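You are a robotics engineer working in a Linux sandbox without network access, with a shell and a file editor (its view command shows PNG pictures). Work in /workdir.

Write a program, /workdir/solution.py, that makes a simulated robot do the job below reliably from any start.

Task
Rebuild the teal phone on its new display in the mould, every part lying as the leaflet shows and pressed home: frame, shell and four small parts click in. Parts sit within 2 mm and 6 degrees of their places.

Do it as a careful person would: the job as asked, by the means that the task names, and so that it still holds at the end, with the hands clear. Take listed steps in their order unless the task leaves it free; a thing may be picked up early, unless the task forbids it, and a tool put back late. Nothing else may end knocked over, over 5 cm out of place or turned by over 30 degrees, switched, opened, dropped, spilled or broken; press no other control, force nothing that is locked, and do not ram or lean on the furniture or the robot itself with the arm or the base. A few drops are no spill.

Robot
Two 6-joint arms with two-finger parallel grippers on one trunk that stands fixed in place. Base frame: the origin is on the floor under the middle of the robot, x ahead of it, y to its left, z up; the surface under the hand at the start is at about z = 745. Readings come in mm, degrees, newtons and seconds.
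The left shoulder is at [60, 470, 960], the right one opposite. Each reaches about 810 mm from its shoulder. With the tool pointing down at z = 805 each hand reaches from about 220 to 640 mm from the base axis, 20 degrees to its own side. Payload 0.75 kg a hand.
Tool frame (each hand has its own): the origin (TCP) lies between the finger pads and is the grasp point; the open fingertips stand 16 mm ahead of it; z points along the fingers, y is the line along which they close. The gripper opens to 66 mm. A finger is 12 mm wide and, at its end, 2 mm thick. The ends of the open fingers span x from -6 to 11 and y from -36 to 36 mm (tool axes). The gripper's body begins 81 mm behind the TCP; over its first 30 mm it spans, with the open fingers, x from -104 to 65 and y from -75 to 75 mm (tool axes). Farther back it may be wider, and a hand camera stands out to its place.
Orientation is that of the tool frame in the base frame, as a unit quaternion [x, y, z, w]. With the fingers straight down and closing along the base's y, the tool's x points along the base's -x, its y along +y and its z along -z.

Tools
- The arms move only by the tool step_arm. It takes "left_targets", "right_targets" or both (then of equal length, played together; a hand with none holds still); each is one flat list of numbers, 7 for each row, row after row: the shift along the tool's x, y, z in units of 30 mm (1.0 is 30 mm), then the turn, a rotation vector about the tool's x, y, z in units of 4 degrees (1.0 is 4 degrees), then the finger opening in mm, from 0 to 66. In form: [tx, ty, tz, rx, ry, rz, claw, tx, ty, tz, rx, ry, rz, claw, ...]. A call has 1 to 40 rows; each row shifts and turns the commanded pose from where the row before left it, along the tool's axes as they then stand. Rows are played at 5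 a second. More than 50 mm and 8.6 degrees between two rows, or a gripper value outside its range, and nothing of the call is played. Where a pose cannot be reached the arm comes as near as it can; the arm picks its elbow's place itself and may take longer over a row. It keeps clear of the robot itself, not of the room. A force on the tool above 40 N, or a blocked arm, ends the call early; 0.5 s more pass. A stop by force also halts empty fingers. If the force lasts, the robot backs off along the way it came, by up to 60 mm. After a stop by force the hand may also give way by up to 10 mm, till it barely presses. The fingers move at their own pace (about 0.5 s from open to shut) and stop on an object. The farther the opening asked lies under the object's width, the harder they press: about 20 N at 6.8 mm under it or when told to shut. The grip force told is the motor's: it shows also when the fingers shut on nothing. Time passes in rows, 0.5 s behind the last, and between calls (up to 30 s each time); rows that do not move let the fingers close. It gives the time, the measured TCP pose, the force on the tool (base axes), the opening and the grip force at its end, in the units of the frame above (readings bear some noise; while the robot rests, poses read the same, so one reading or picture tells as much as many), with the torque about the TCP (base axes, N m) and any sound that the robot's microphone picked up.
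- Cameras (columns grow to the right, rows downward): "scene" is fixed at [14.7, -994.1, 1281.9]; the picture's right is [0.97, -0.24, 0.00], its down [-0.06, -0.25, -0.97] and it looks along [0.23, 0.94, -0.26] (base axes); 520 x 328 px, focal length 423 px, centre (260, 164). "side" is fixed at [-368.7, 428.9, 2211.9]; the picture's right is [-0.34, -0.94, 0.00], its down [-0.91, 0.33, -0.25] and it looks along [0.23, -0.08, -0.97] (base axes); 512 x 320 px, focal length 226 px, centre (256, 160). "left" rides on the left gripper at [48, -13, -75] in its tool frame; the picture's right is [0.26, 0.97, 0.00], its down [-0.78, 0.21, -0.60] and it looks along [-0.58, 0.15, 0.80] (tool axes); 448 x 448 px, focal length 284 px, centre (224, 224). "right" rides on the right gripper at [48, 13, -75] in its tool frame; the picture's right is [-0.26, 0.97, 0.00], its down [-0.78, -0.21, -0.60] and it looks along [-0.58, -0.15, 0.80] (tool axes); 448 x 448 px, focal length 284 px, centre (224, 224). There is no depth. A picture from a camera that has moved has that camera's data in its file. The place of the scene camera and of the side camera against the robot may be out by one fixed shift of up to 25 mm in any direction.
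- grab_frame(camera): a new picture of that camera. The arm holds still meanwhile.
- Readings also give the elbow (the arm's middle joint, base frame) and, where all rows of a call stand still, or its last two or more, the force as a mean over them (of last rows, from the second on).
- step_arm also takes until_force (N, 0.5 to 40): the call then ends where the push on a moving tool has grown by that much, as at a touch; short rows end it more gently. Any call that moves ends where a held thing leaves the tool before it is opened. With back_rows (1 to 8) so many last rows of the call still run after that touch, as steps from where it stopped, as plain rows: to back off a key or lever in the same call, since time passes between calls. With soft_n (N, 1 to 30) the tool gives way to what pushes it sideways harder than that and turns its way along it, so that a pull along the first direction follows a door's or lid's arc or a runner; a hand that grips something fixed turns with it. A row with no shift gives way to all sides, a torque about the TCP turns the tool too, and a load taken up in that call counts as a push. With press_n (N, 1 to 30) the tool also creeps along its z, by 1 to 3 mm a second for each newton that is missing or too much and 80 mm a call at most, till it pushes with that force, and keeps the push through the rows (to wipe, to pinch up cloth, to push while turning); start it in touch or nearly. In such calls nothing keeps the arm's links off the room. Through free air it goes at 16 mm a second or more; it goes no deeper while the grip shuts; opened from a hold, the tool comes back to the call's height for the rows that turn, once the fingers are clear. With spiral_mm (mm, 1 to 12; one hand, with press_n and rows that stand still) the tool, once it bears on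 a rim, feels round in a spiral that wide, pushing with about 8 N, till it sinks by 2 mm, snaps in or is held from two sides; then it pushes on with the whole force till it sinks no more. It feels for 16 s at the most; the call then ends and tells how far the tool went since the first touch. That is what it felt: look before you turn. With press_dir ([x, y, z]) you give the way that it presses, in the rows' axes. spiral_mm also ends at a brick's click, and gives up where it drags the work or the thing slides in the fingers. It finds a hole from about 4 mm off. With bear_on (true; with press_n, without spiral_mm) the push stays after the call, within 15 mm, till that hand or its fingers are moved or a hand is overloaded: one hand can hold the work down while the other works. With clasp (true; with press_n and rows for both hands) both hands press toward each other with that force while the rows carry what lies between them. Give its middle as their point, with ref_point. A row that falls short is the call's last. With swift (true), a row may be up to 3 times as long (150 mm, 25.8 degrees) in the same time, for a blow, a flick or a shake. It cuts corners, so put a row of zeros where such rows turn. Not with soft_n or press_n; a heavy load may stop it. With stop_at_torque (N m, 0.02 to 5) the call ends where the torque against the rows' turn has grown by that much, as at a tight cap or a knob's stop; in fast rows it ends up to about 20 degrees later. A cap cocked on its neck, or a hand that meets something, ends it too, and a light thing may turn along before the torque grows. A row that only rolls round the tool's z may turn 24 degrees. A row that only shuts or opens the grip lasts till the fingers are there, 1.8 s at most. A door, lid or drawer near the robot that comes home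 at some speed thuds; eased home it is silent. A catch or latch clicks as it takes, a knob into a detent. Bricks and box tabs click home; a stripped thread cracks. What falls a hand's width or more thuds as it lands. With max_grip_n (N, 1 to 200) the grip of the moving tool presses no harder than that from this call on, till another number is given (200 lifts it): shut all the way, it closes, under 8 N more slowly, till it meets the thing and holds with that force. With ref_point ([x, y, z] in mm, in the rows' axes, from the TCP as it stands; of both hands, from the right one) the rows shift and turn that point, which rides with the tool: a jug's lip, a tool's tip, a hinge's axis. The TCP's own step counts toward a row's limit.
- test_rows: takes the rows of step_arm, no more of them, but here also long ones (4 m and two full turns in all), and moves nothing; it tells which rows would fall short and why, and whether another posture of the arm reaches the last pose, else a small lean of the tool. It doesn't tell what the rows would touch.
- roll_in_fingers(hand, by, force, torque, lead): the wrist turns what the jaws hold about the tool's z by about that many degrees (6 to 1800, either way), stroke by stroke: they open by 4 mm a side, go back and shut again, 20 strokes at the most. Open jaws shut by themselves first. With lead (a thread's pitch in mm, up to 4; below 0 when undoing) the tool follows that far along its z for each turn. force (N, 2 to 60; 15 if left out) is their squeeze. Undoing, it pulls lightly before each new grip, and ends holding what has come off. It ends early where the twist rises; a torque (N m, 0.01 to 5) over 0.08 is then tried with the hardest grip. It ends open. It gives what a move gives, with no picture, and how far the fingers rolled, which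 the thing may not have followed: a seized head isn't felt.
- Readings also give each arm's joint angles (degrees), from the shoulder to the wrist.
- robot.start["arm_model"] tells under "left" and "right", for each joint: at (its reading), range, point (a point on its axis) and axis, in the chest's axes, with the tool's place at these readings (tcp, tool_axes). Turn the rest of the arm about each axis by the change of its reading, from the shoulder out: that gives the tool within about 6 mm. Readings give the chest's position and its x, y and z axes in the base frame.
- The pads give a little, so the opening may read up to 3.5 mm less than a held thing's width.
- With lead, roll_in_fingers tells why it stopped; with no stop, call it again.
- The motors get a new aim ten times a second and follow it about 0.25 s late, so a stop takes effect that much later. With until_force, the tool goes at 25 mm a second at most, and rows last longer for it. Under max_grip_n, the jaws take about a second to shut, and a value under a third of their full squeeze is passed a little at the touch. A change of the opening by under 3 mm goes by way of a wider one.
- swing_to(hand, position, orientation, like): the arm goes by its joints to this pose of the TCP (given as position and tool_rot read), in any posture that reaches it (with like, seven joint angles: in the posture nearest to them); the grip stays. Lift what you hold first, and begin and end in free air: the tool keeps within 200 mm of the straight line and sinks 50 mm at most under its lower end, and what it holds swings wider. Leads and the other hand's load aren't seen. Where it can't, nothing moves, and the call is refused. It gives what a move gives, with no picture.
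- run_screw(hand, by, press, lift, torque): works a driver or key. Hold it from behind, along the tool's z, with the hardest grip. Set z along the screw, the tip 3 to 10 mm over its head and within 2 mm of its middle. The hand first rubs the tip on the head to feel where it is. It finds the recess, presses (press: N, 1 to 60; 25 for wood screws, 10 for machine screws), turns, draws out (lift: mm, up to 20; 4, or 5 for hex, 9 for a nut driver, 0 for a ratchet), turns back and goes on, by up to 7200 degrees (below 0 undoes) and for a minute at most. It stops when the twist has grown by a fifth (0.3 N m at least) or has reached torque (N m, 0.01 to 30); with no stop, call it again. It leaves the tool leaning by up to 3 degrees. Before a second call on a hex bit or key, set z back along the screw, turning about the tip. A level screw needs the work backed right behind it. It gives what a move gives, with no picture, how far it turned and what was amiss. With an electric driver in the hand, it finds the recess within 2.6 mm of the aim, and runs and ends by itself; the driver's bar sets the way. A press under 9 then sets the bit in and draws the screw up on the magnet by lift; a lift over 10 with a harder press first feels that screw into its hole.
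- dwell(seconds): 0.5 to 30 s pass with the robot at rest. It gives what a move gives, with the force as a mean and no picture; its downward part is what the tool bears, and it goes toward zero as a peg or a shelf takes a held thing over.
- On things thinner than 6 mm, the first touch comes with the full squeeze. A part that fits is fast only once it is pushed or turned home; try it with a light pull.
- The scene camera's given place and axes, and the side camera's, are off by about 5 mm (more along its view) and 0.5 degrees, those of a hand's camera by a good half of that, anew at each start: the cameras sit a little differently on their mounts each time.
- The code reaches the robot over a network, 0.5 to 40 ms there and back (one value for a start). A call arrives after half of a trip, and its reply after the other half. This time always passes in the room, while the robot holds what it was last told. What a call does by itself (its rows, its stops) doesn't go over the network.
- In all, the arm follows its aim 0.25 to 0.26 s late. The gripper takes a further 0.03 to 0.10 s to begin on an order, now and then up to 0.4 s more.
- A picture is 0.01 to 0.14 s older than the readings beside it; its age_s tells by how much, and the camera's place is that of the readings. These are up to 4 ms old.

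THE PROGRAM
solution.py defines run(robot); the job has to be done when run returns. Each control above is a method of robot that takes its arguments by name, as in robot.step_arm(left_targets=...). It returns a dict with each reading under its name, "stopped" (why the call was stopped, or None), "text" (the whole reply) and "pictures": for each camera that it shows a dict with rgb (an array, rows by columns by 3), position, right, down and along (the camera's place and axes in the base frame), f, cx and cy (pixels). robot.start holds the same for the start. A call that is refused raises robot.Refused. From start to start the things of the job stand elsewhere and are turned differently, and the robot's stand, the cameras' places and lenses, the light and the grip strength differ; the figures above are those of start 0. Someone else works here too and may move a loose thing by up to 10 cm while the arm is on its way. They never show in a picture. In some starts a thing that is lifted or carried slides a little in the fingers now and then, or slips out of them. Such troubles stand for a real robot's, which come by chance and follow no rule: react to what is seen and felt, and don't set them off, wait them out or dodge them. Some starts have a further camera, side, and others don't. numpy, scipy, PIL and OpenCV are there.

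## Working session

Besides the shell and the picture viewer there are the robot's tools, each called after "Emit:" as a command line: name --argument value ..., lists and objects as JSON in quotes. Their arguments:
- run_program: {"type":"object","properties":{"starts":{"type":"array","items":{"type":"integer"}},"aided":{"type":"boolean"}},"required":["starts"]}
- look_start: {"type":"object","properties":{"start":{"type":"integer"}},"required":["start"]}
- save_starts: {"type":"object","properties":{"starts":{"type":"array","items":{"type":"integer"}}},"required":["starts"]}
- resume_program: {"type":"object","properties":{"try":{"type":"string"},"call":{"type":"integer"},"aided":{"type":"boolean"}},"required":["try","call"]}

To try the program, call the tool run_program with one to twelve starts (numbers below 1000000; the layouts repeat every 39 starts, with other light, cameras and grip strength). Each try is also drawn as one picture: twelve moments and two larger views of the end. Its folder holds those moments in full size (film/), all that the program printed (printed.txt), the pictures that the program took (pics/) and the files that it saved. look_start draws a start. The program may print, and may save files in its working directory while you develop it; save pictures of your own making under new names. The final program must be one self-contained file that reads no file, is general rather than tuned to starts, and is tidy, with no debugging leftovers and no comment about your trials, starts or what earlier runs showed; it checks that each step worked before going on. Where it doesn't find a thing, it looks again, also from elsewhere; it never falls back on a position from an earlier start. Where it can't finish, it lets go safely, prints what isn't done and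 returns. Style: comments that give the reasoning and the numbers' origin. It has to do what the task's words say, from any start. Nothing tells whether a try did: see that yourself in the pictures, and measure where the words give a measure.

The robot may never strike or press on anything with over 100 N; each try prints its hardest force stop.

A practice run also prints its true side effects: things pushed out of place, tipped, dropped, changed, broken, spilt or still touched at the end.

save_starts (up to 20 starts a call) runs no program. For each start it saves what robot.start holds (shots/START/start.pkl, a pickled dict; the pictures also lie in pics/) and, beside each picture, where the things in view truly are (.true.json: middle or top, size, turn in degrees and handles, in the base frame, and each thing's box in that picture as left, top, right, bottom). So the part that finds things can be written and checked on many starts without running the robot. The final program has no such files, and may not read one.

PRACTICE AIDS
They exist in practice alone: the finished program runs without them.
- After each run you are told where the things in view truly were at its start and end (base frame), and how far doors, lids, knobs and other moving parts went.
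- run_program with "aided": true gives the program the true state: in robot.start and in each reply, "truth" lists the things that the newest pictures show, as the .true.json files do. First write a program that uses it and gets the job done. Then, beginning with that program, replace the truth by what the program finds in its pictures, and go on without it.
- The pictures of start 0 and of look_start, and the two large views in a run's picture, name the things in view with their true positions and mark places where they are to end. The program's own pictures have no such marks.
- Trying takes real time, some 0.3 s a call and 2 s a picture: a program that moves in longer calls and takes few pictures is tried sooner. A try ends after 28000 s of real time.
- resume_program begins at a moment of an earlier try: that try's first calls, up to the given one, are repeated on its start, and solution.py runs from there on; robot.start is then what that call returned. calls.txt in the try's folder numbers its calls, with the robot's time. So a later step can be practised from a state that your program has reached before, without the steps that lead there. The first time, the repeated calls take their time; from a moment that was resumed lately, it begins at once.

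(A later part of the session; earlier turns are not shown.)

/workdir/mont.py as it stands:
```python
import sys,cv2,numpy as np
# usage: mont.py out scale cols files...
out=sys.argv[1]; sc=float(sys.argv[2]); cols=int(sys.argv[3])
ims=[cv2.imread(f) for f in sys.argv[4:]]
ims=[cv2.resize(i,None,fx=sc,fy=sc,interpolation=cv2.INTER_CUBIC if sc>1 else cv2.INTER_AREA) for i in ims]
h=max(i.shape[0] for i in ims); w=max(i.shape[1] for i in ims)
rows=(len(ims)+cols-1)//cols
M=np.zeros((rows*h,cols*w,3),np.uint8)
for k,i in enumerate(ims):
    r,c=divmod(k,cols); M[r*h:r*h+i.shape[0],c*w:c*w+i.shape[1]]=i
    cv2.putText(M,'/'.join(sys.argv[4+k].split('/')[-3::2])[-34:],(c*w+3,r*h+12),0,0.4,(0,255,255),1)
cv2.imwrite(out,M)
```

View /workdir/v/a.png

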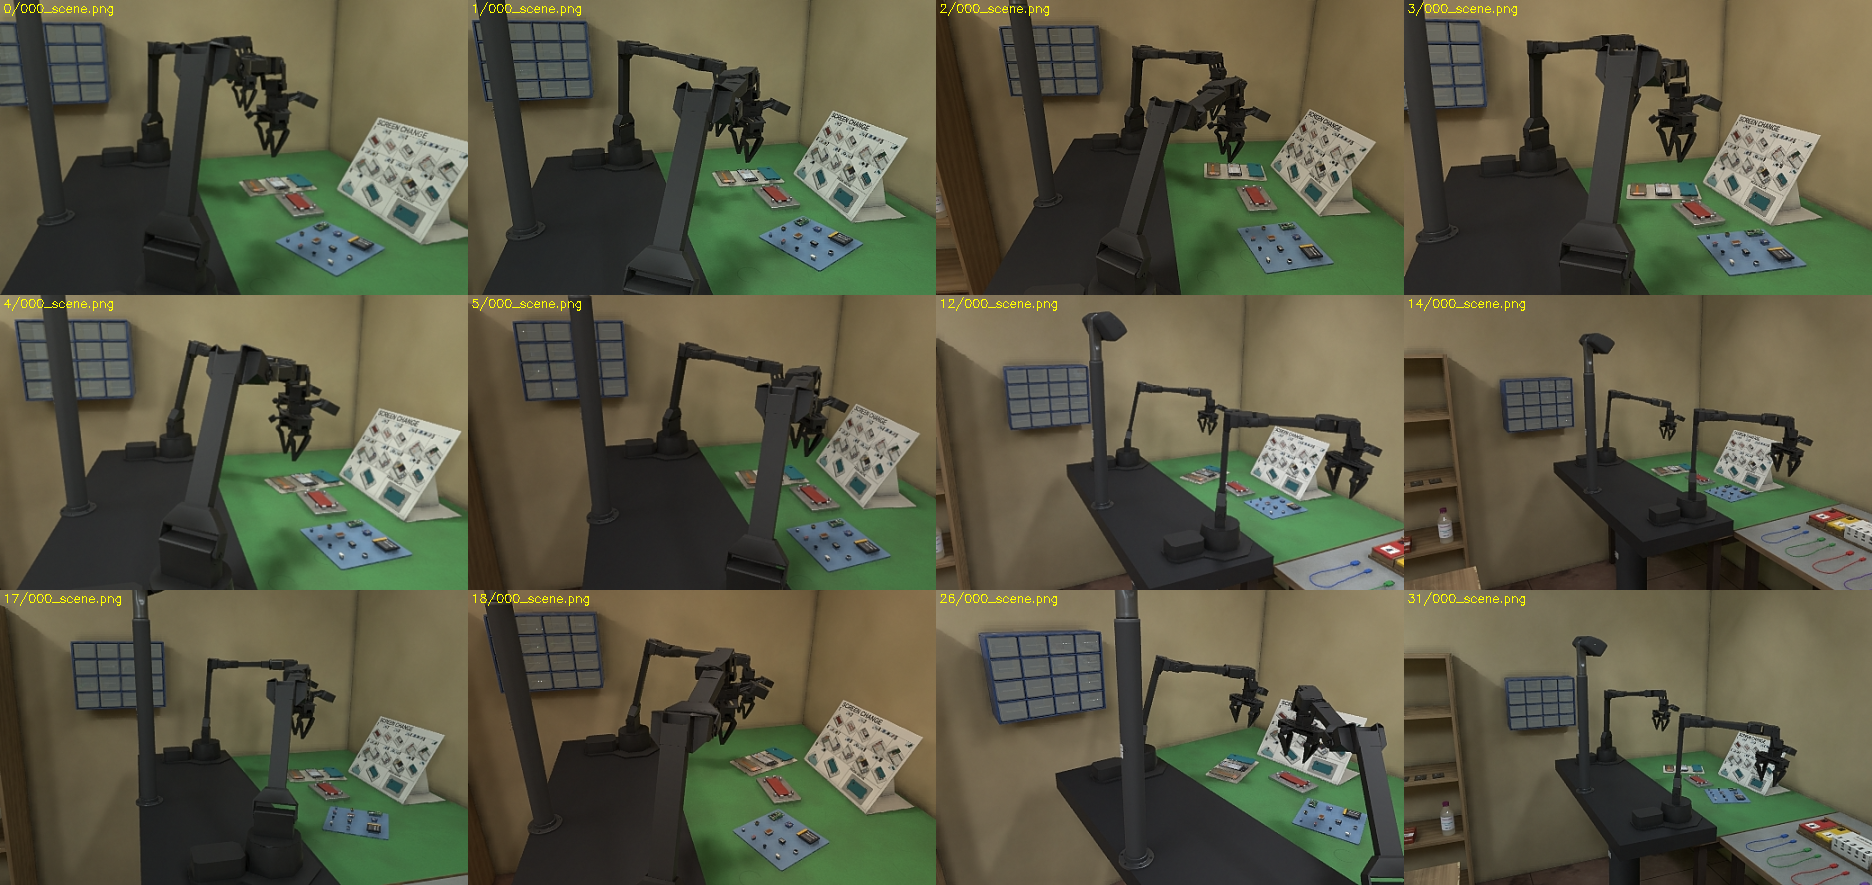

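View /workdir/v/b.png

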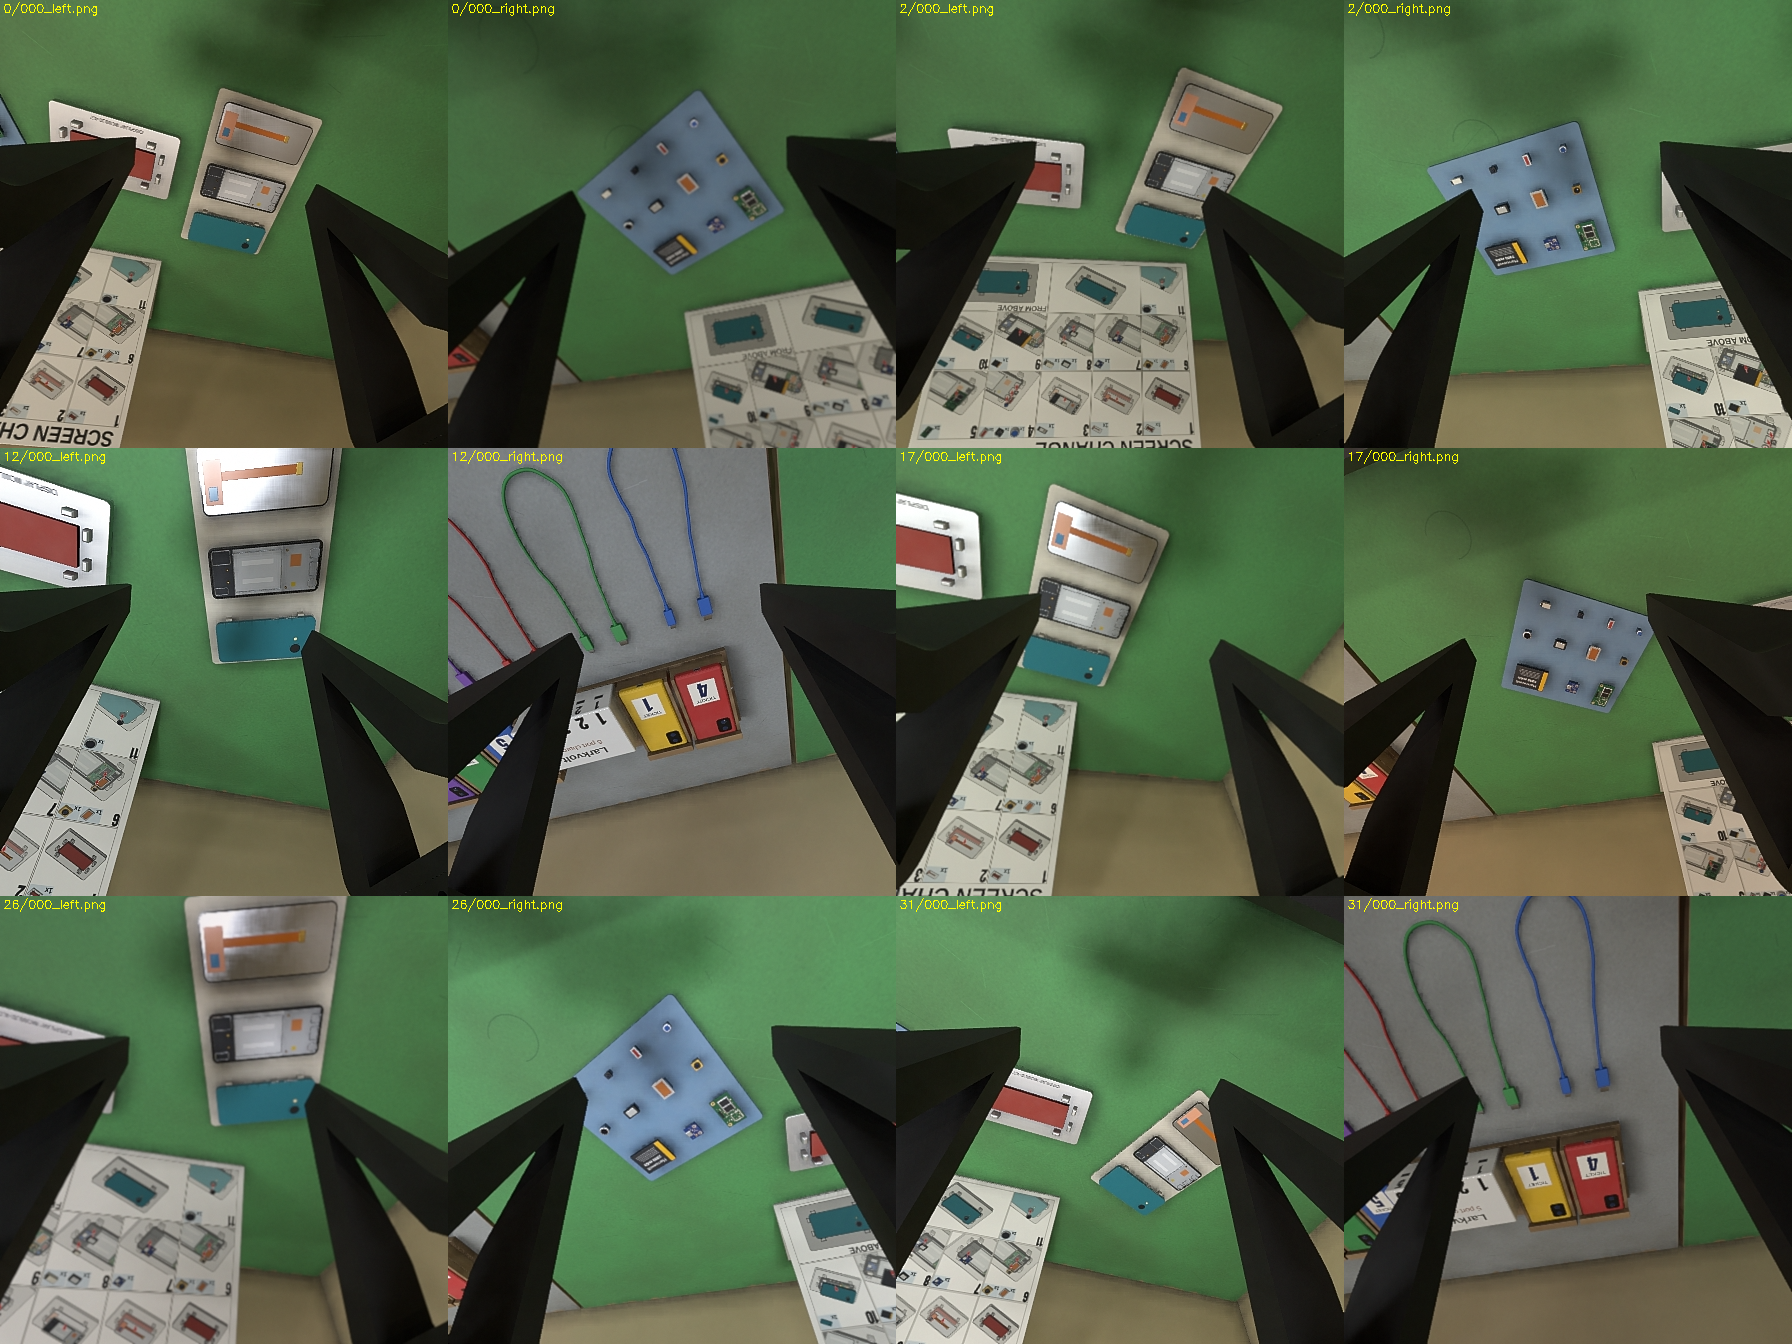

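```bash
cd /workdir; cat > geo.py <<'E'
import numpy as np, json, cv2
def cam(j):
    if isinstance(j,str): j=json.load(open(j))
    return np.array(j['position']),np.array([j['right'],j['down'],j['along']]).T,j['f'],j['cx'],j['cy']
def ray(c,u,v,z):
    p,R,f,cx,cy=c; d=R@np.array([(u-cx)/f,(v-cy)/f,1]); return p+d*(z-p[2])/d[2]
def proj(c,P):
    p,R,f,cx,cy=c; q=(np.asarray(P,float)-p)@R; return q[...,:2]/q[...,2:]*f+[cx,cy]
E
python3 -c "
from geo import *
c=cam('shots/2/pics/000_left.json')
print(ray(c,1186-896,264,745), ray(c,985-896,257,745))
c=cam('shots/2/pics/000_right.json')
print(ray(c,1640-1344,292,745))
c=cam('shots/0/pics/000_right.json')
print(ray(c,238,312,745))
c=cam('shots/0/pics/000_left.json')
print(ray(c,161,261,745))
"
python3 mont.py v/a.png 3 1 shots/12/pics/000_left.png
```

```text
[637.82768745 418.7334436  745.        ] [710.28696142  58.04078455 745.        ]
[715.80715848 -29.11361338 745.        ]
[ 748.54399188 -204.61888724  745.        ]
[708.63654457 192.84352574 745.        ]
```

View /workdir/v/a.png

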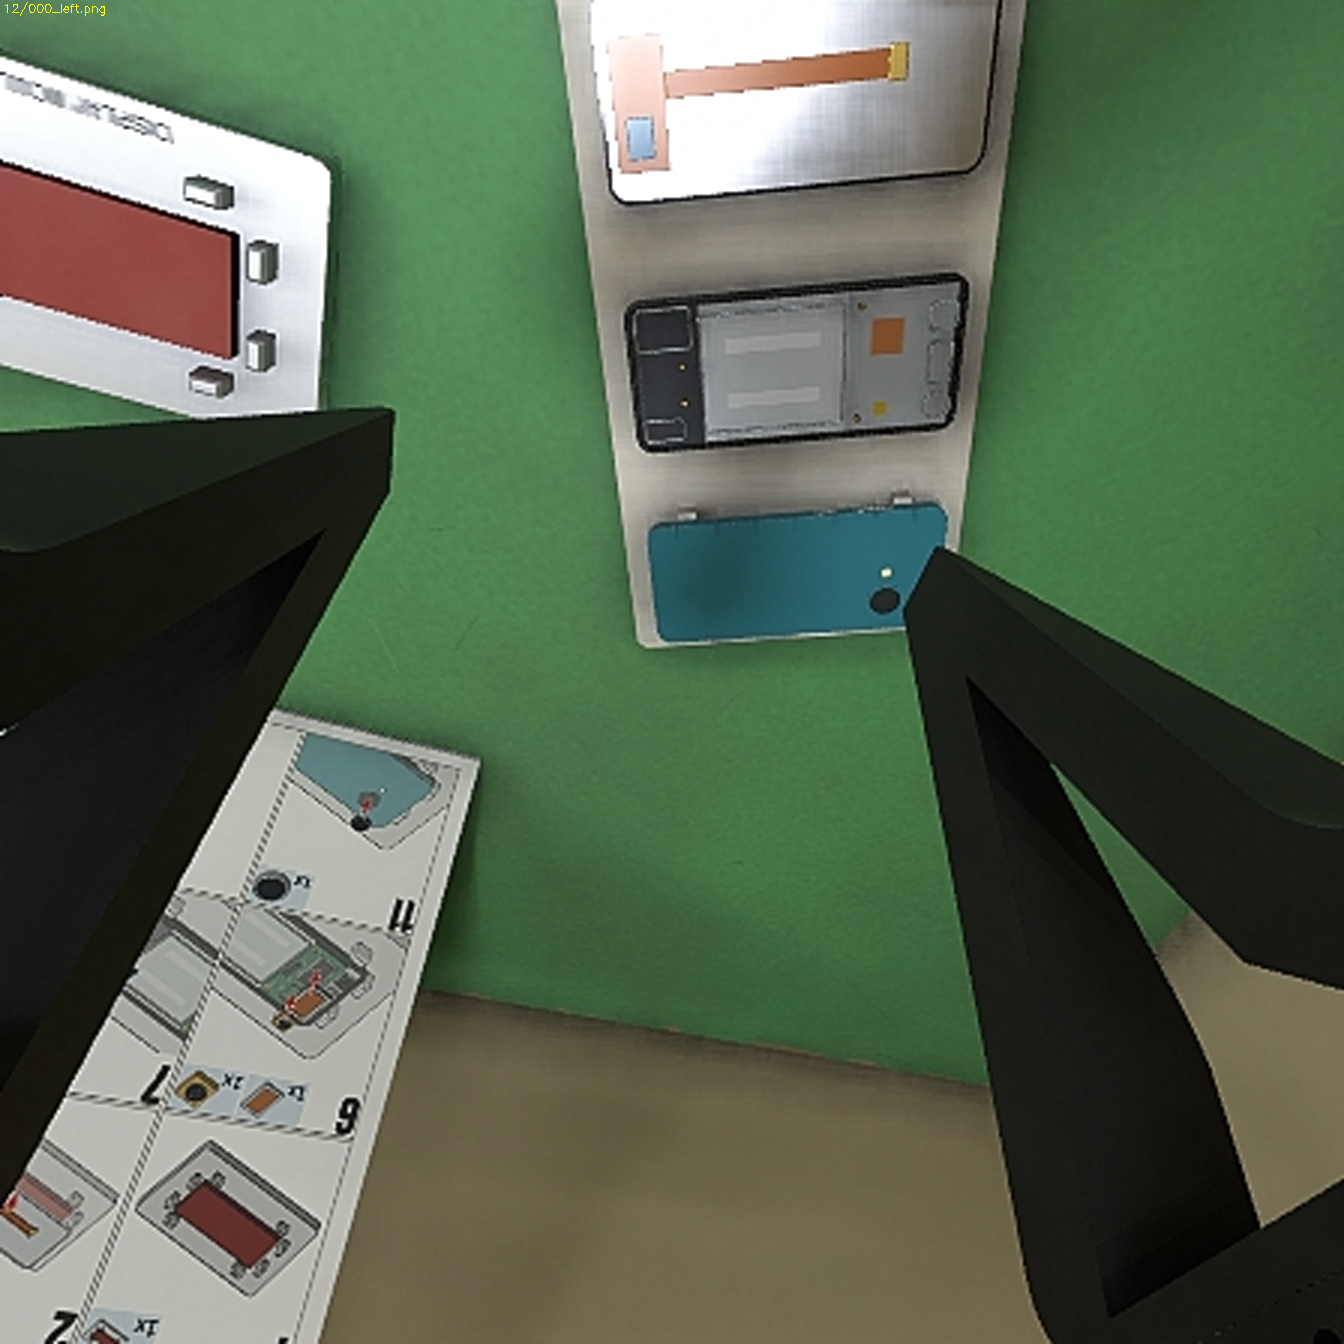

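```bash
cd /workdir; python3 -c "
from geo import *
c=cam('shots/12/pics/000_left.json')
print(ray(c,160,253,745), ray(c,92,237,745))
"
cat > solution.py <<'E'
import numpy as np, pickle
from scipy.spatial.transform import Rotation as Ro
DOWN=np.array([[-1,0,0],[0,1,0],[0,0,-1.]])
def rot(ax,d): return Ro.from_rotvec(np.radians(d)*np.eye(3)['xyz'.index(ax)]).as_matrix()
class Arm:
    def __init__(s,robot,h):
        s.r=robot;s.h=h;s.upd(robot.start);s.cp=s.p.copy();s.cR=s.R.copy();s.op=66
    def upd(s,o):
        s.o=o;s.p=np.array(o[s.h+'_position']);s.R=Ro.from_quat(o[s.h+'_tool_rot']).as_matrix()
    def go(s,p,R,op=None,step=40,hold=0,**k):
        p=np.array(p,float)
        if op is not None:s.op=op
        rv=Ro.from_matrix(s.cR.T@R).as_rotvec()
        n=int(max(1,np.ceil(np.linalg.norm(p-s.cp)/step),np.ceil(np.degrees(np.linalg.norm(rv))/8)))
        rows=[];Rc=s.cR
        for i in range(n):
            rows+=list(Rc.T@(p-s.cp)/n/30)+list(np.degrees(rv)/n/4)+[s.op];Rc=Rc@Ro.from_rotvec(rv/n).as_matrix()
        rows+=[0,0,0,0,0,0,s.op]*hold
        o=s.r.step_arm(**{s.h+'_targets':[float(x) for x in rows]},**k);s.upd(o);s.cp=p;s.cR=R
        print('go',s.h,p,'err',np.round(s.p-p,1),np.round(np.degrees(Ro.from_matrix(s.R@R.T).as_rotvec()),1),o[s.h+'_contact_force'],o['stopped'],o['t'],list(o['pictures']))
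        return o
def run(robot):
    L=Arm(robot,'left')
    print(robot.start.get('truth'))
    o=L.go([480,200,1000],DOWN);print(o['text']);print(o.keys())
    o=robot.grab_frame(camera='left');print(o['text']);print(o.keys())
    for p,t in [([520,150,960],-25),([600,200,1000],-35),([600,100,1000],-35),([620,0,1000],-35),([600,200,900],-25),([600,100,900],-25),([600,0,900],-25)]:
        L.go(p,rot('y',t)@DOWN);robot.grab_frame(camera='left')
    for p in [[520,105,860],[520,60,810],[520,150,810],[400,330,830],[480,360,830],[470,330,795],[490,400,795],[570,390,830]]:
        L.go(p,DOWN);robot.grab_frame(camera='left')
    L.go([450,100,900],DOWN)
    L.go([450,-100,900],DOWN);robot.grab_frame(camera='left')
E
```

```text
[723.0623787  275.42321647 745.        ] [716.0698742 169.3113117 745.       ]
```

Emit:
run_program --starts '[12]' --aided true

```text
start 12: the program ran to its end; ended at 24 s after 35 calls; force stops 0; side effects: none; picture: runs/004_start12/film.png
truly, at the start (base frame, mm): small display middle [391.0, 335.0, 759.0], turned -68.0 degrees; main board middle [612.0, -63.0, 759.0], turned -88.0 degrees; slim battery middle [616.0, -193.0, 760.0], turned -88.0 degrees; mid frame middle [475.0, 368.0, 760.0], turned -68.0 degrees; teal phone shell middle [559.0, 401.0, 762.0], turned -68.0 degrees; panel rest middle [475.0, 368.0, 751.0], turned -68.0 degrees; display mould middle [510.0, 105.0, 758.0], turned -90.0 degrees; red phone middle [650.0, -675.0, 785.0], turned -90.0 degrees; yellow phone middle [650.0, -765.0, 785.0], turned -90.0 degrees
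truly, at the end (base frame, mm): small display middle [391.0, 335.0, 759.0], turned -68.0 degrees; earpiece middle [480.0, -107.0, 760.0], turned -88.0 degrees; vibration motor middle [478.0, -61.0, 760.0], turned -88.0 degrees; main board middle [612.0, -63.0, 759.0], turned -88.0 degrees; slim battery middle [616.0, -193.0, 760.0], turned -88.0 degrees; mid frame middle [475.0, 368.0, 760.0], turned -68.0 degrees; teal phone shell middle [559.0, 401.0, 762.0], turned -68.0 degrees; display mould middle [510.0, 105.0, 758.0], turned -90.0 degrees; module rest middle [558.0, -137.0, 751.0], turned -88.0 degrees; phone leaflet middle [806.0, 71.0, 878.0], turned -92.0 degrees; panel rest middle [475.0, 368.0, 751.0], turned -68.0 degrees; red phone middle [650.0, -675.0, 785.0], turned -90.0 degrees; yellow phone middle [650.0, -765.0, 785.0], turned -90.0 degrees
ht_contact_force: [-0.1, 0.7, -0.1]
right_torque: [-0.02, -0.01, -0.02]
right_opening: 65.7
right_finger_force: 0.0
right_joint angles: [-33.1, 1.8, 0.0, 89.6, -0.1, 90.2, -32.9]
right_elbow: [118.2, -503.8, 1257.6]
left joints allow a turn about the tool's z of: [200.0, -140.0]
chest position: [-0.0, 0.1, 959.9]
chest axes: [[1.0, 0.0, 0.0], [0.0, 1.0, 0.0], [0.0, 0.0, 1.0]]
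dict_keys(['stopped', 'text', 't', 'left_position', 'left_tool_rot', 'left_contact_force', 'left_torque', 'left_opening', 'left_finger_force', 'left_joint angles', 'left_elbow', 'right_position', 'right_tool_rot', 'right_contact_force', 'right_torque', 'right_opening', 'right_finger_force', 'right_joint angles', 'right_elbow', "left joints allow a turn about the tool's z of", 'chest position', 'chest axes', 'truth', 'pictures'])
taken
dict_keys(['stopped', 'text', 'taken', 'truth', 'pictures'])
go left [520. 150. 960.] err [0.7 0.  1.7] [-0.   0.   0.2] [2.5, -2.1, 2.6] None 2.5 []
go left [ 600.  200. 1000.] err [-2.3  3.   0.6] [0.1 0.6 0.4] [-6.8, 4.0, -1.2] None 3.7 []
go left [ 600.  100. 1000.] err [-2.1 -1.9  0.1] [-0.1  0.4 -0.4] [-8.3, 7.4, -2.6] None 4.9 []
go left [ 620.    0. 1000.] err [-17.5  94.6  -1.9] [0.2 0.2 0.2] [1.5, -1.6, 0.8] None 5.7 []
go left [600. 200. 900.] err [-18.5  94.7  -9.1] [0.6 0.9 0.5] [7.6, -3.2, -1.9] None 7.6 []
go left [600. 100. 900.] err [-20.8  93.2   1.1] [-0.1 -0.1 -0.2] [-6.5, 5.5, -0.3] None 8.8 []
go left [600.   0. 900.] err [-19.9  92.4  -0.1] [ 0.2 -0.1 -0.3] [-8.9, 7.9, -0.9] None 10.0 []
go left [520. 105. 860.] err [-16.4  94.3  -9.7] [0.7 0.3 0.2] [8.9, -4.6, -2.6] None 11.3 []
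go left [520.  60. 810.] err [-19.9  95.3   2.6] [ 0.5  0.2 -0.3] [-7.2, 4.3, 2.1] None 12.3 []
go left [520. 150. 810.] err [-18.6  95.5  -9.2] [0.7 0.9 0.3] [8.9, -4.4, -3.4] None 13.5 []
go left [400. 330. 830.] err [-17.7  91.7  -1.7] [-0.2  0.5  0.1] [5.4, -1.2, -2.2] None 15.3 []
go left [480. 360. 830.] err [-19.6  92.4   1.4] [-0.3 -0.3  0.1] [-5.4, -0.8, 0.8] None 16.5 []
go left [470. 330. 795.] err [-14.9  92.6   4.4] [-0.5 -0.5 -0.1] [1.7, 0.6, 2.5] None 17.4 []
go left [490. 400. 795.] err [-20.   91.8   1.2] [-0.3 -0.2  0.2] [-5.5, -0.4, 2.0] None 18.4 []
go left [570. 390. 830.] err [-20.3  93.5   0.2] [-0.5 -0.1  0.1] [-6.9, 0.1, 0.6] None 19.6 []
go left [450. 100. 900.] err [-19.9  94.6  -2.7] [ 0.3  0.3 -0.2] [-3.1, 2.8, -2.4] None 22.0 []
go left [ 450. -100.  900.] err [-17.3 113.9   0.4] [ 0.2 -0.2 -0.1] [-4.1, 4.2, 0.8] None 23.8 []
```

```bash
cd /workdir; ls runs/004_start12 runs/004_start12/pics runs/004_start12/film | tr '\n' ' '; head -c 1500 runs/004_start12/calls.txt; echo; head -c 300 runs/004_start12/printed.txt; grep -n -A22 '^go left \[ 480' runs/004_start12/printed.txt | cut -c1-250; python3 mont.py v/a.png 1 4 runs/004_start12/pics/*left.png
```

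```text
runs/004_start12: calls.txt film film.png pics printed.txt solution.py  runs/004_start12/film: 00_0s.png 01_0s.png 02_6s.png 03_6s.png 04_11s.png 05_11s.png 06_16s.png 07_16s.png 08_22s.png 09_22s.png 10_24s.png 11_24s.png  runs/004_start12/pics: 000_left.json 000_left.png 000_right.json 000_right.png 000_scene.json 000_scene.png 000_side.json 000_side.png 002_left.json 002_left.png 004_left.json 004_left.png 006_left.json 006_left.png 008_left.json 008_left.png 011_left.json 011_left.png 013_left.json 013_left.png 015_left.json 015_left.png 017_left.json 017_left.png 020_left.json 020_left.png 022_left.json 022_left.png 024_left.json 024_left.png 026_left.json 026_left.png 029_left.json 029_left.png 031_left.json 031_left.png 033_left.json 033_left.png 035_left.json 035_left.png 039_left.json 039_left.png 1 1.2 s step_arm
2 1.2 s grab_frame
3 2.5 s step_arm
4 2.6 s grab_frame
5 3.7 s step_arm
6 3.8 s grab_frame
7 4.9 s step_arm
8 4.9 s grab_frame
9 5.7 s step_arm
10 5.8 s grab_frame
11 7.6 s step_arm
12 7.6 s grab_frame
13 8.8 s step_arm
14 8.8 s grab_frame
15 10.0 s step_arm
16 10.0 s grab_frame
17 11.3 s step_arm
18 11.4 s grab_frame
19 12.3 s step_arm
20 12.3 s grab_frame
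21 13.5 s step_arm
22 13.5 s grab_frame
23 15.3 s step_arm
24 15.3 s grab_frame
25 16.5 s step_arm
26 16.5 s grab_frame
27 17.4 s step_arm
28 17.5 s grab_frame
29 18.4 s step_arm
30 18.4 s grab_frame
31 19.6 s step_arm
32 19.6 s grab_frame
33 22.0 s step_arm
34 23.8 s step_arm
35 23.8 s grab_frame

[{'name': 'small display', 'centre': [391.0, 335.0, 759.0], 'size': [128.0, 59.0, 2.0], 'yaw': -68.0, 'tilt': 0, 'foot_top_z': [758.0, 760.0]}, {'name': 'main board', 'centre': [612.0, -63.0, 759.0], 'size': [28.0, 50.0, 2.0], 'yaw': -88.0, 'tilt': 0, 'foot_top_z': [758.0, 760.0]}, {'name': 'slim ba2:go left [ 480.  200. 1000.] err [-1.6 -0.1  0.1] [-0.1 -0.1 -0.3] [-6.4, 4.5, -2.5] None 1.2 []
3-t: 1.2
4-left_position: [478.4, 199.9, 1000.1]
5-left_tool_rot: [0.003, 1.0, -0.001, 0.001]
6-left_contact_force: [-6.4, 4.5, -2.5]
7-left_torque: [-0.14, -0.08, -0.02]
8-left_opening: 65.9
9-left_finger_force: 0.2
10-left_joint angles: [32.8, 29.0, 0.0, 59.7, 0.1, 91.1, 32.4]
11-left_elbow: [225.4, 363.0, 1193.8]
12-right_position: [364.3, -668.3, 1050.9]
13-right_tool_rot: [0.002, 1.0, 0.007, -0.012]
14-right_contact_force: [-0.1, 0.7, -0.1]
15-right_torque: [-0.02, -0.01, -0.02]
16-right_opening: 65.7
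17-right_finger_force: 0.0
18-right_joint angles: [-33.1, 1.8, 0.0, 89.6, -0.1, 90.2, -32.9]
19-right_elbow: [118.2, -503.8, 1257.6]
20-left joints allow a turn about the tool's z of: [200.0, -140.0]
21-chest position: [-0.0, 0.1, 959.9]
22-chest axes: [[1.0, 0.0, 0.0], [0.0, 1.0, 0.0], [0.0, 0.0, 1.0]]
23-dict_keys(['stopped', 'text', 't', 'left_position', 'left_tool_rot', 'left_contact_force', 'left_torque', 'left_opening', 'left_finger_force', 'left_joint angles', 'left_elbow', 'right_position', 'right_tool_rot', 'right_contact_force', 'right_tor
24-taken
```

View /workdir/v/a.png

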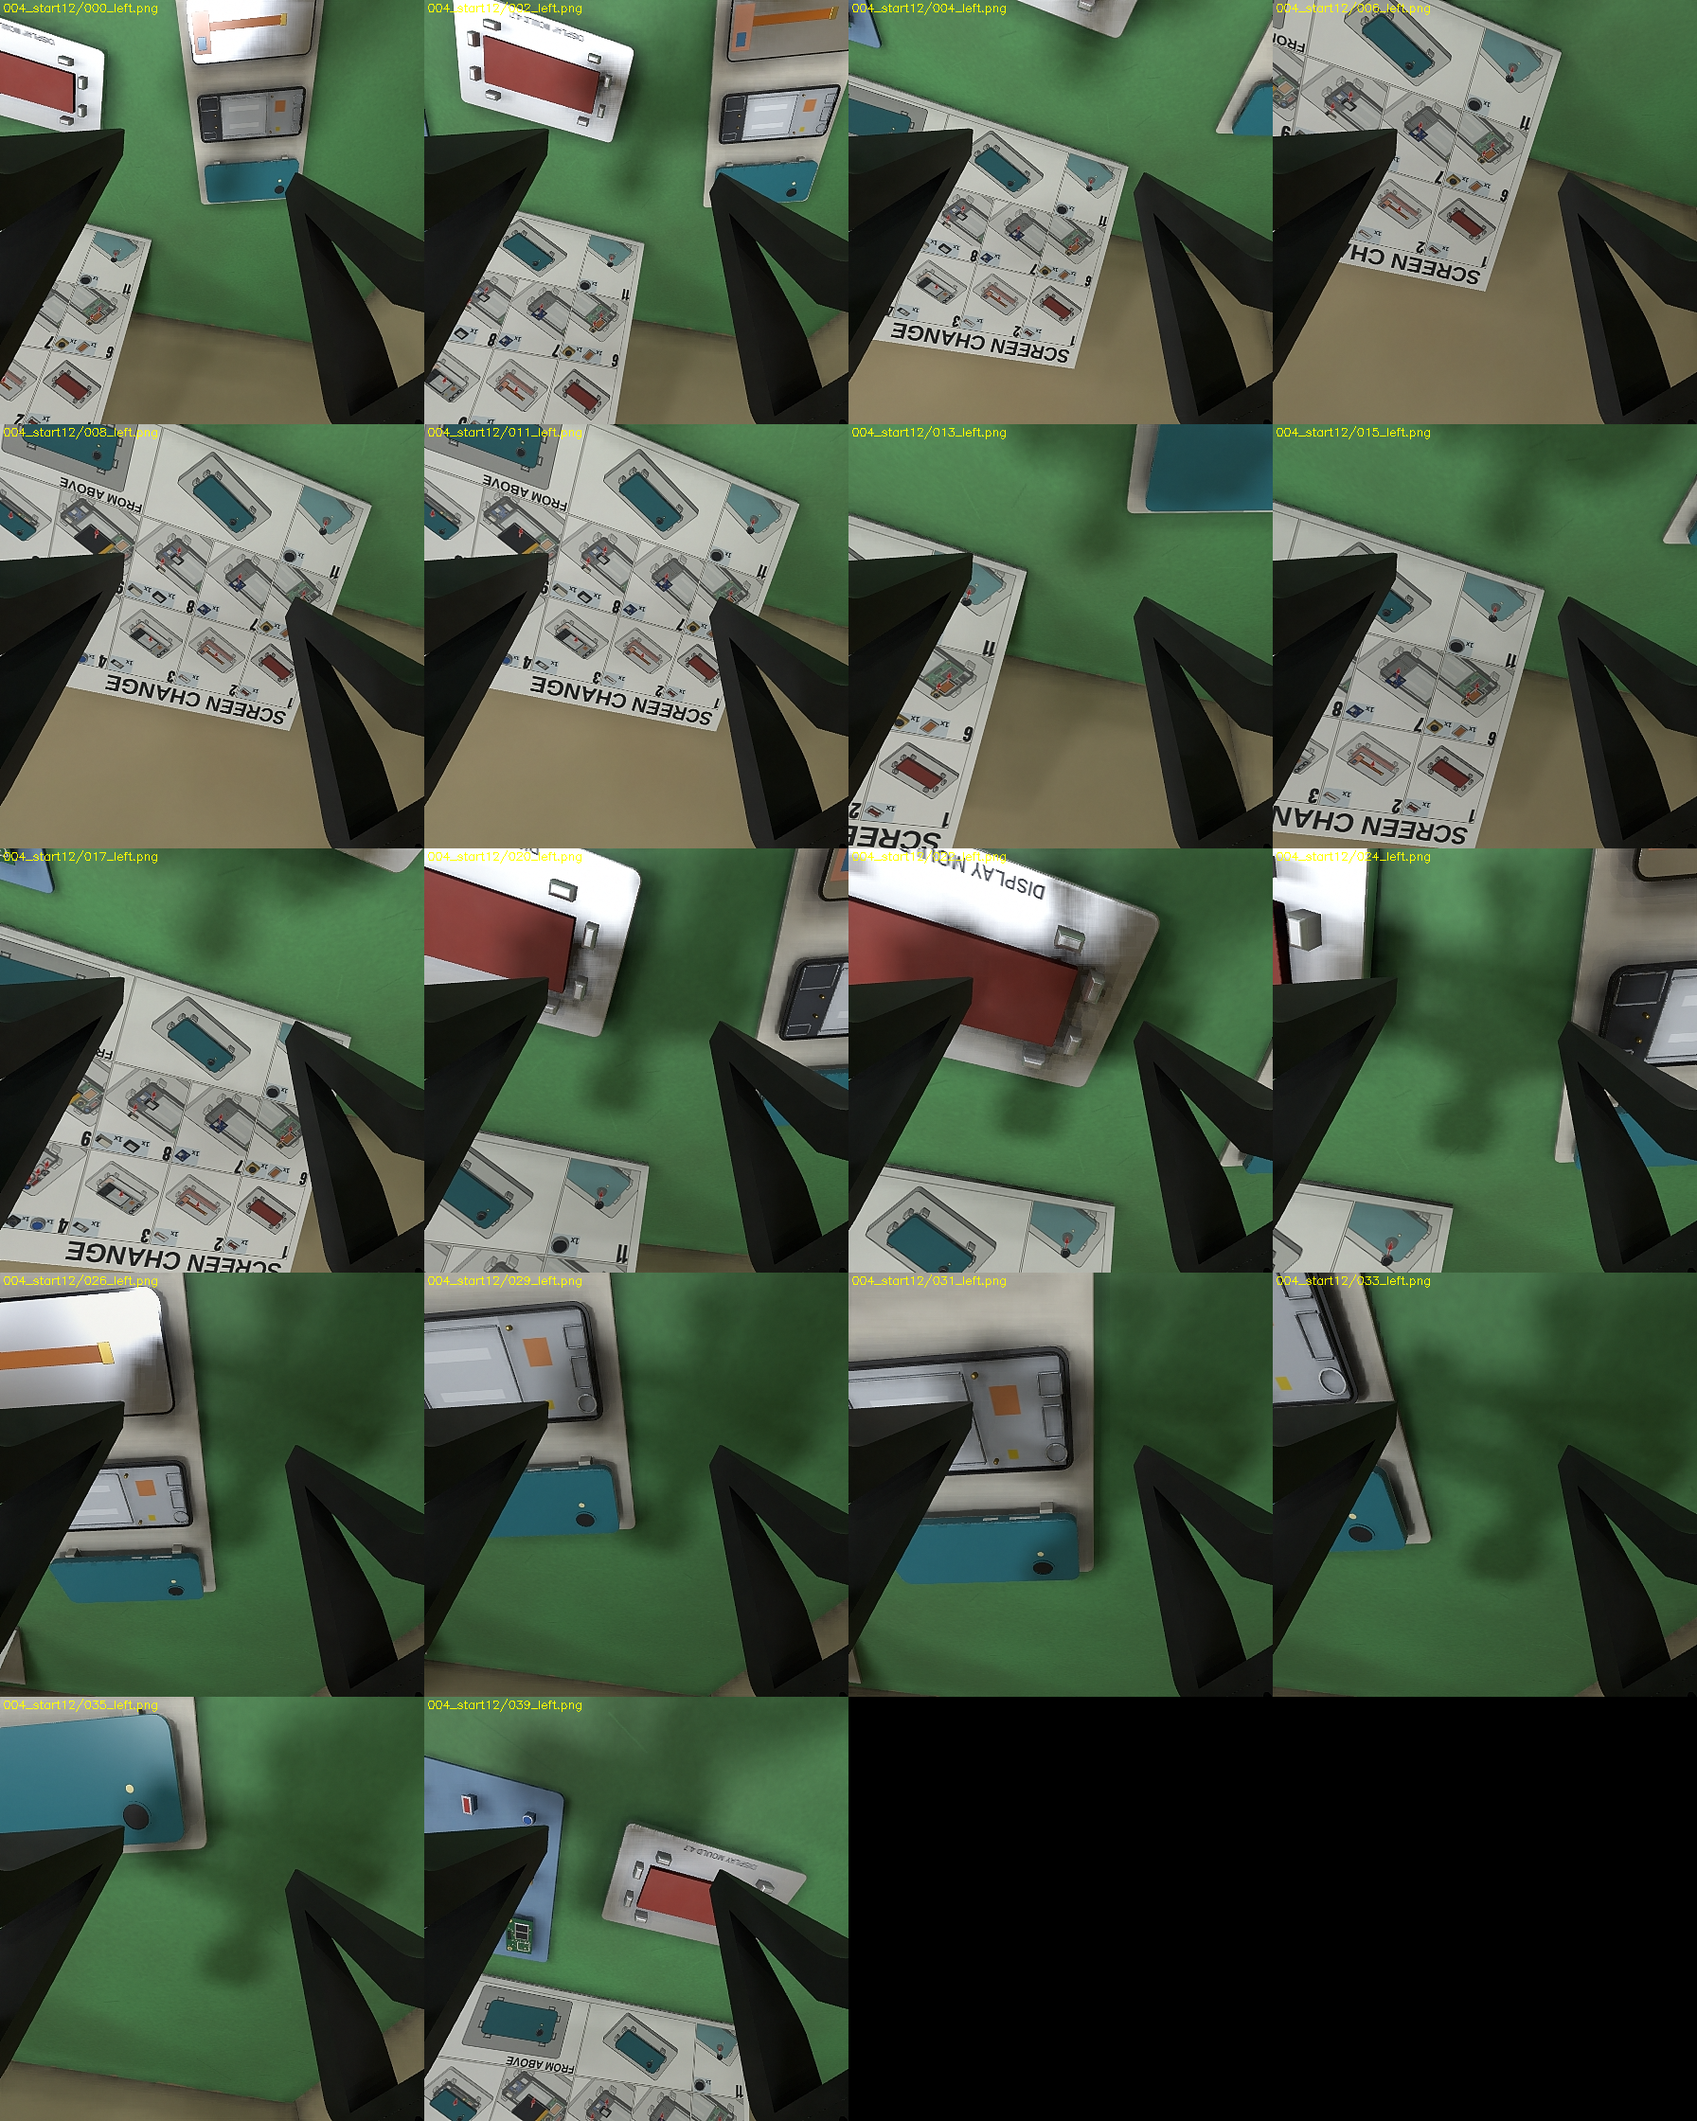

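View /workdir/runs/004_start12/film.png

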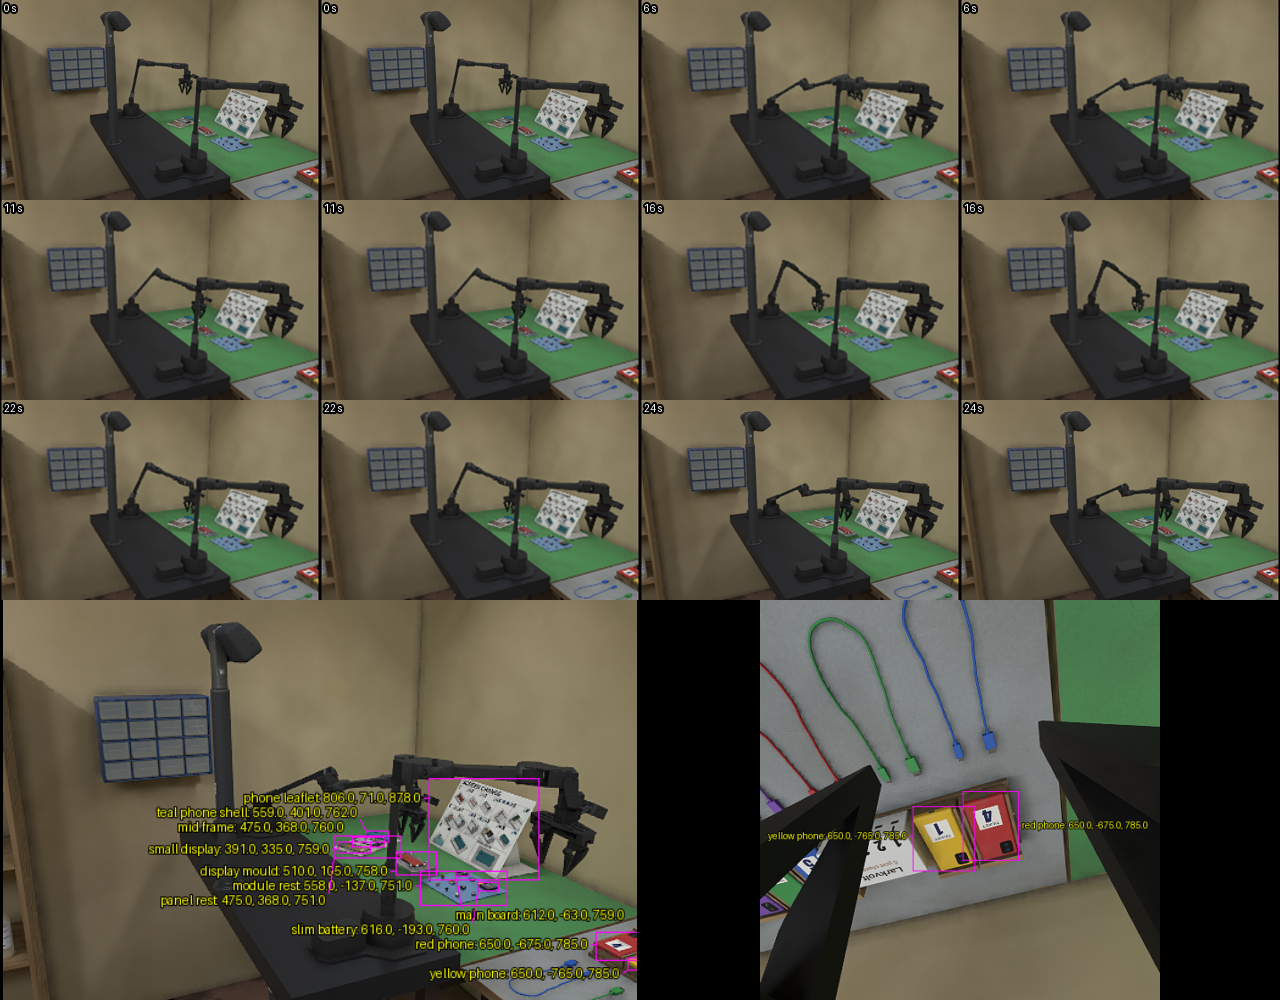

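```bash
cd /workdir; cat > kin.py <<'E'
import numpy as np, pickle, time
from scipy.spatial.transform import Rotation as Ro
DOWN=np.array([[-1,0,0],[0,1,0],[0,0,-1.]])
def rot(ax,d): return Ro.from_rotvec(np.radians(d)*np.eye(3)['xyz'.index(ax)]).as_matrix()
def rv(R): return np.degrees(Ro.from_matrix(R).as_rotvec())
def ex(v): return Ro.from_rotvec(np.radians(v)).as_matrix()
SG={'left':-1,'right':1}
SH={'left':np.array([60,470,960.]),'right':np.array([60,-470,960.])}
UP=np.array([59.55,0,300.]);FORE=300.;HAND=199.7
def fk(h,q):
    s=SG[h]
    R=rot('z',s*q[0])@rot('y',q[1]); p=SH[h]+R@UP
    R=R@rot('y',q[2]); p=p+R[:,2]*FORE
    R=R@rot('z',s*q[3])@rot('y',q[4])@rot('z',s*q[5])
    return p+R[:,2]*HAND,R
def ik(h,p,R):
    s=SG[h]; w=p-R[:,2]*HAND-SH[h]
    a=np.degrees(np.arctan2(w[1],w[0])); r=np.hypot(w[0],w[1]); d=np.linalg.norm(w); L=np.linalg.norm(UP); o=np.degrees(np.arctan2(UP[0],UP[2]))
    c=(d*d-L*L-FORE**2)/(2*L*FORE)
    if c>1: return None
    e=np.arccos(c); b=np.degrees(np.arctan2(r,w[2])-np.arctan2(FORE*np.sin(e),L+FORE*np.cos(e)))
    q2=b-o;q3=np.degrees(e)+o
    M=(rot('z',a)@rot('y',q2+q3)).T@R
    e=Ro.from_matrix(M).as_euler('ZYZ',degrees=True)
    return np.array([s*a,q2,q3,s*e[0],e[1],s*e[2]])
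LO=np.array([-175,-104,2,-175,-105,-175]);HI=np.array([175,70,178,175,126,175])
def ok(h,p,R,m=3):
    q=ik(h,np.array(p,float),R)
    return q is not None and np.all(q>LO+m) and np.all(q<HI-m) and q[2]>22
E
python3 -c "
from kin import *
for s in (0,1,12):
  d=pickle.load(open(f'shots/{s}/start.pkl','rb'))
  for h in ('left','right'):
    m=d['arm_model'][h];q=np.delete(m['at'],2)
    p,R=fk(h,q);print(np.round(p-[0,0,960]-m['tcp'],2),np.round(rv(R@np.array(m['tool_axes'])),2),np.round(ik(h,p,R)-q,3))
    c=d['pictures'][h];Rc=np.array([c['right'],c['down'],c['along']]).T
    print(np.round(R.T@(c['position']-p),2),np.round(R.T@Rc,4).T.tolist())
"
```

```text
[-0.1  -0.04  0.05] [-0.    0.05 -0.04] [ 0. -0.  0.  0.  0.  0.]
[ 48.61 -13.92 -74.57] [[0.2583, 0.9661, 0.0012], [-0.7742, 0.2078, -0.5978], [-0.5779, 0.1536, 0.8016]]
[-0.07 -0.03 -0.01] [-0.    0.05  0.05] [ 0. -0.  0.  0.  0.  0.]
[ 47.74  12.68 -75.39] [[-0.2546, 0.9671, 0.0002], [-0.7749, -0.2039, -0.5982], [-0.5785, -0.1526, 0.8013]]
[-0.09  0.   -0.  ] [ 0.    0.05 -0.06] [-0.  0. -0. -0. -0.  0.]
[ 49.6  -12.16 -74.72] [[0.255, 0.9669, 0.0004], [-0.7758, 0.2048, -0.5969], [-0.5772, 0.1519, 0.8023]]
[-0.1   0.    0.02] [-0.    0.05  0.05] [-0. -0.  0.  0. -0. -0.]
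[ 48.4   12.14 -75.31] [[-0.2583, 0.966, -0.0001], [-0.7753, -0.2074, -0.5966], [-0.5764, -0.154, 0.8026]]
[-0.12 -0.02  0.06] [-0.    0.05 -0.04] [ 0.  0. -0. -0. -0.  0.]
[ 46.7  -12.75 -74.66] [[0.2566, 0.9666, 0.0013], [-0.7758, 0.2068, -0.5962], [-0.5765, 0.152, 0.8028]]
[-0.06 -0.    0.03] [0.01 0.05 0.05] [ 0.  0. -0. -0. -0. -0.]
[ 48.32  13.4  -75.12] [[-0.2566, 0.9665, 0.0016], [-0.7759, -0.2051, -0.5966], [-0.5764, -0.1543, 0.8025]]
```

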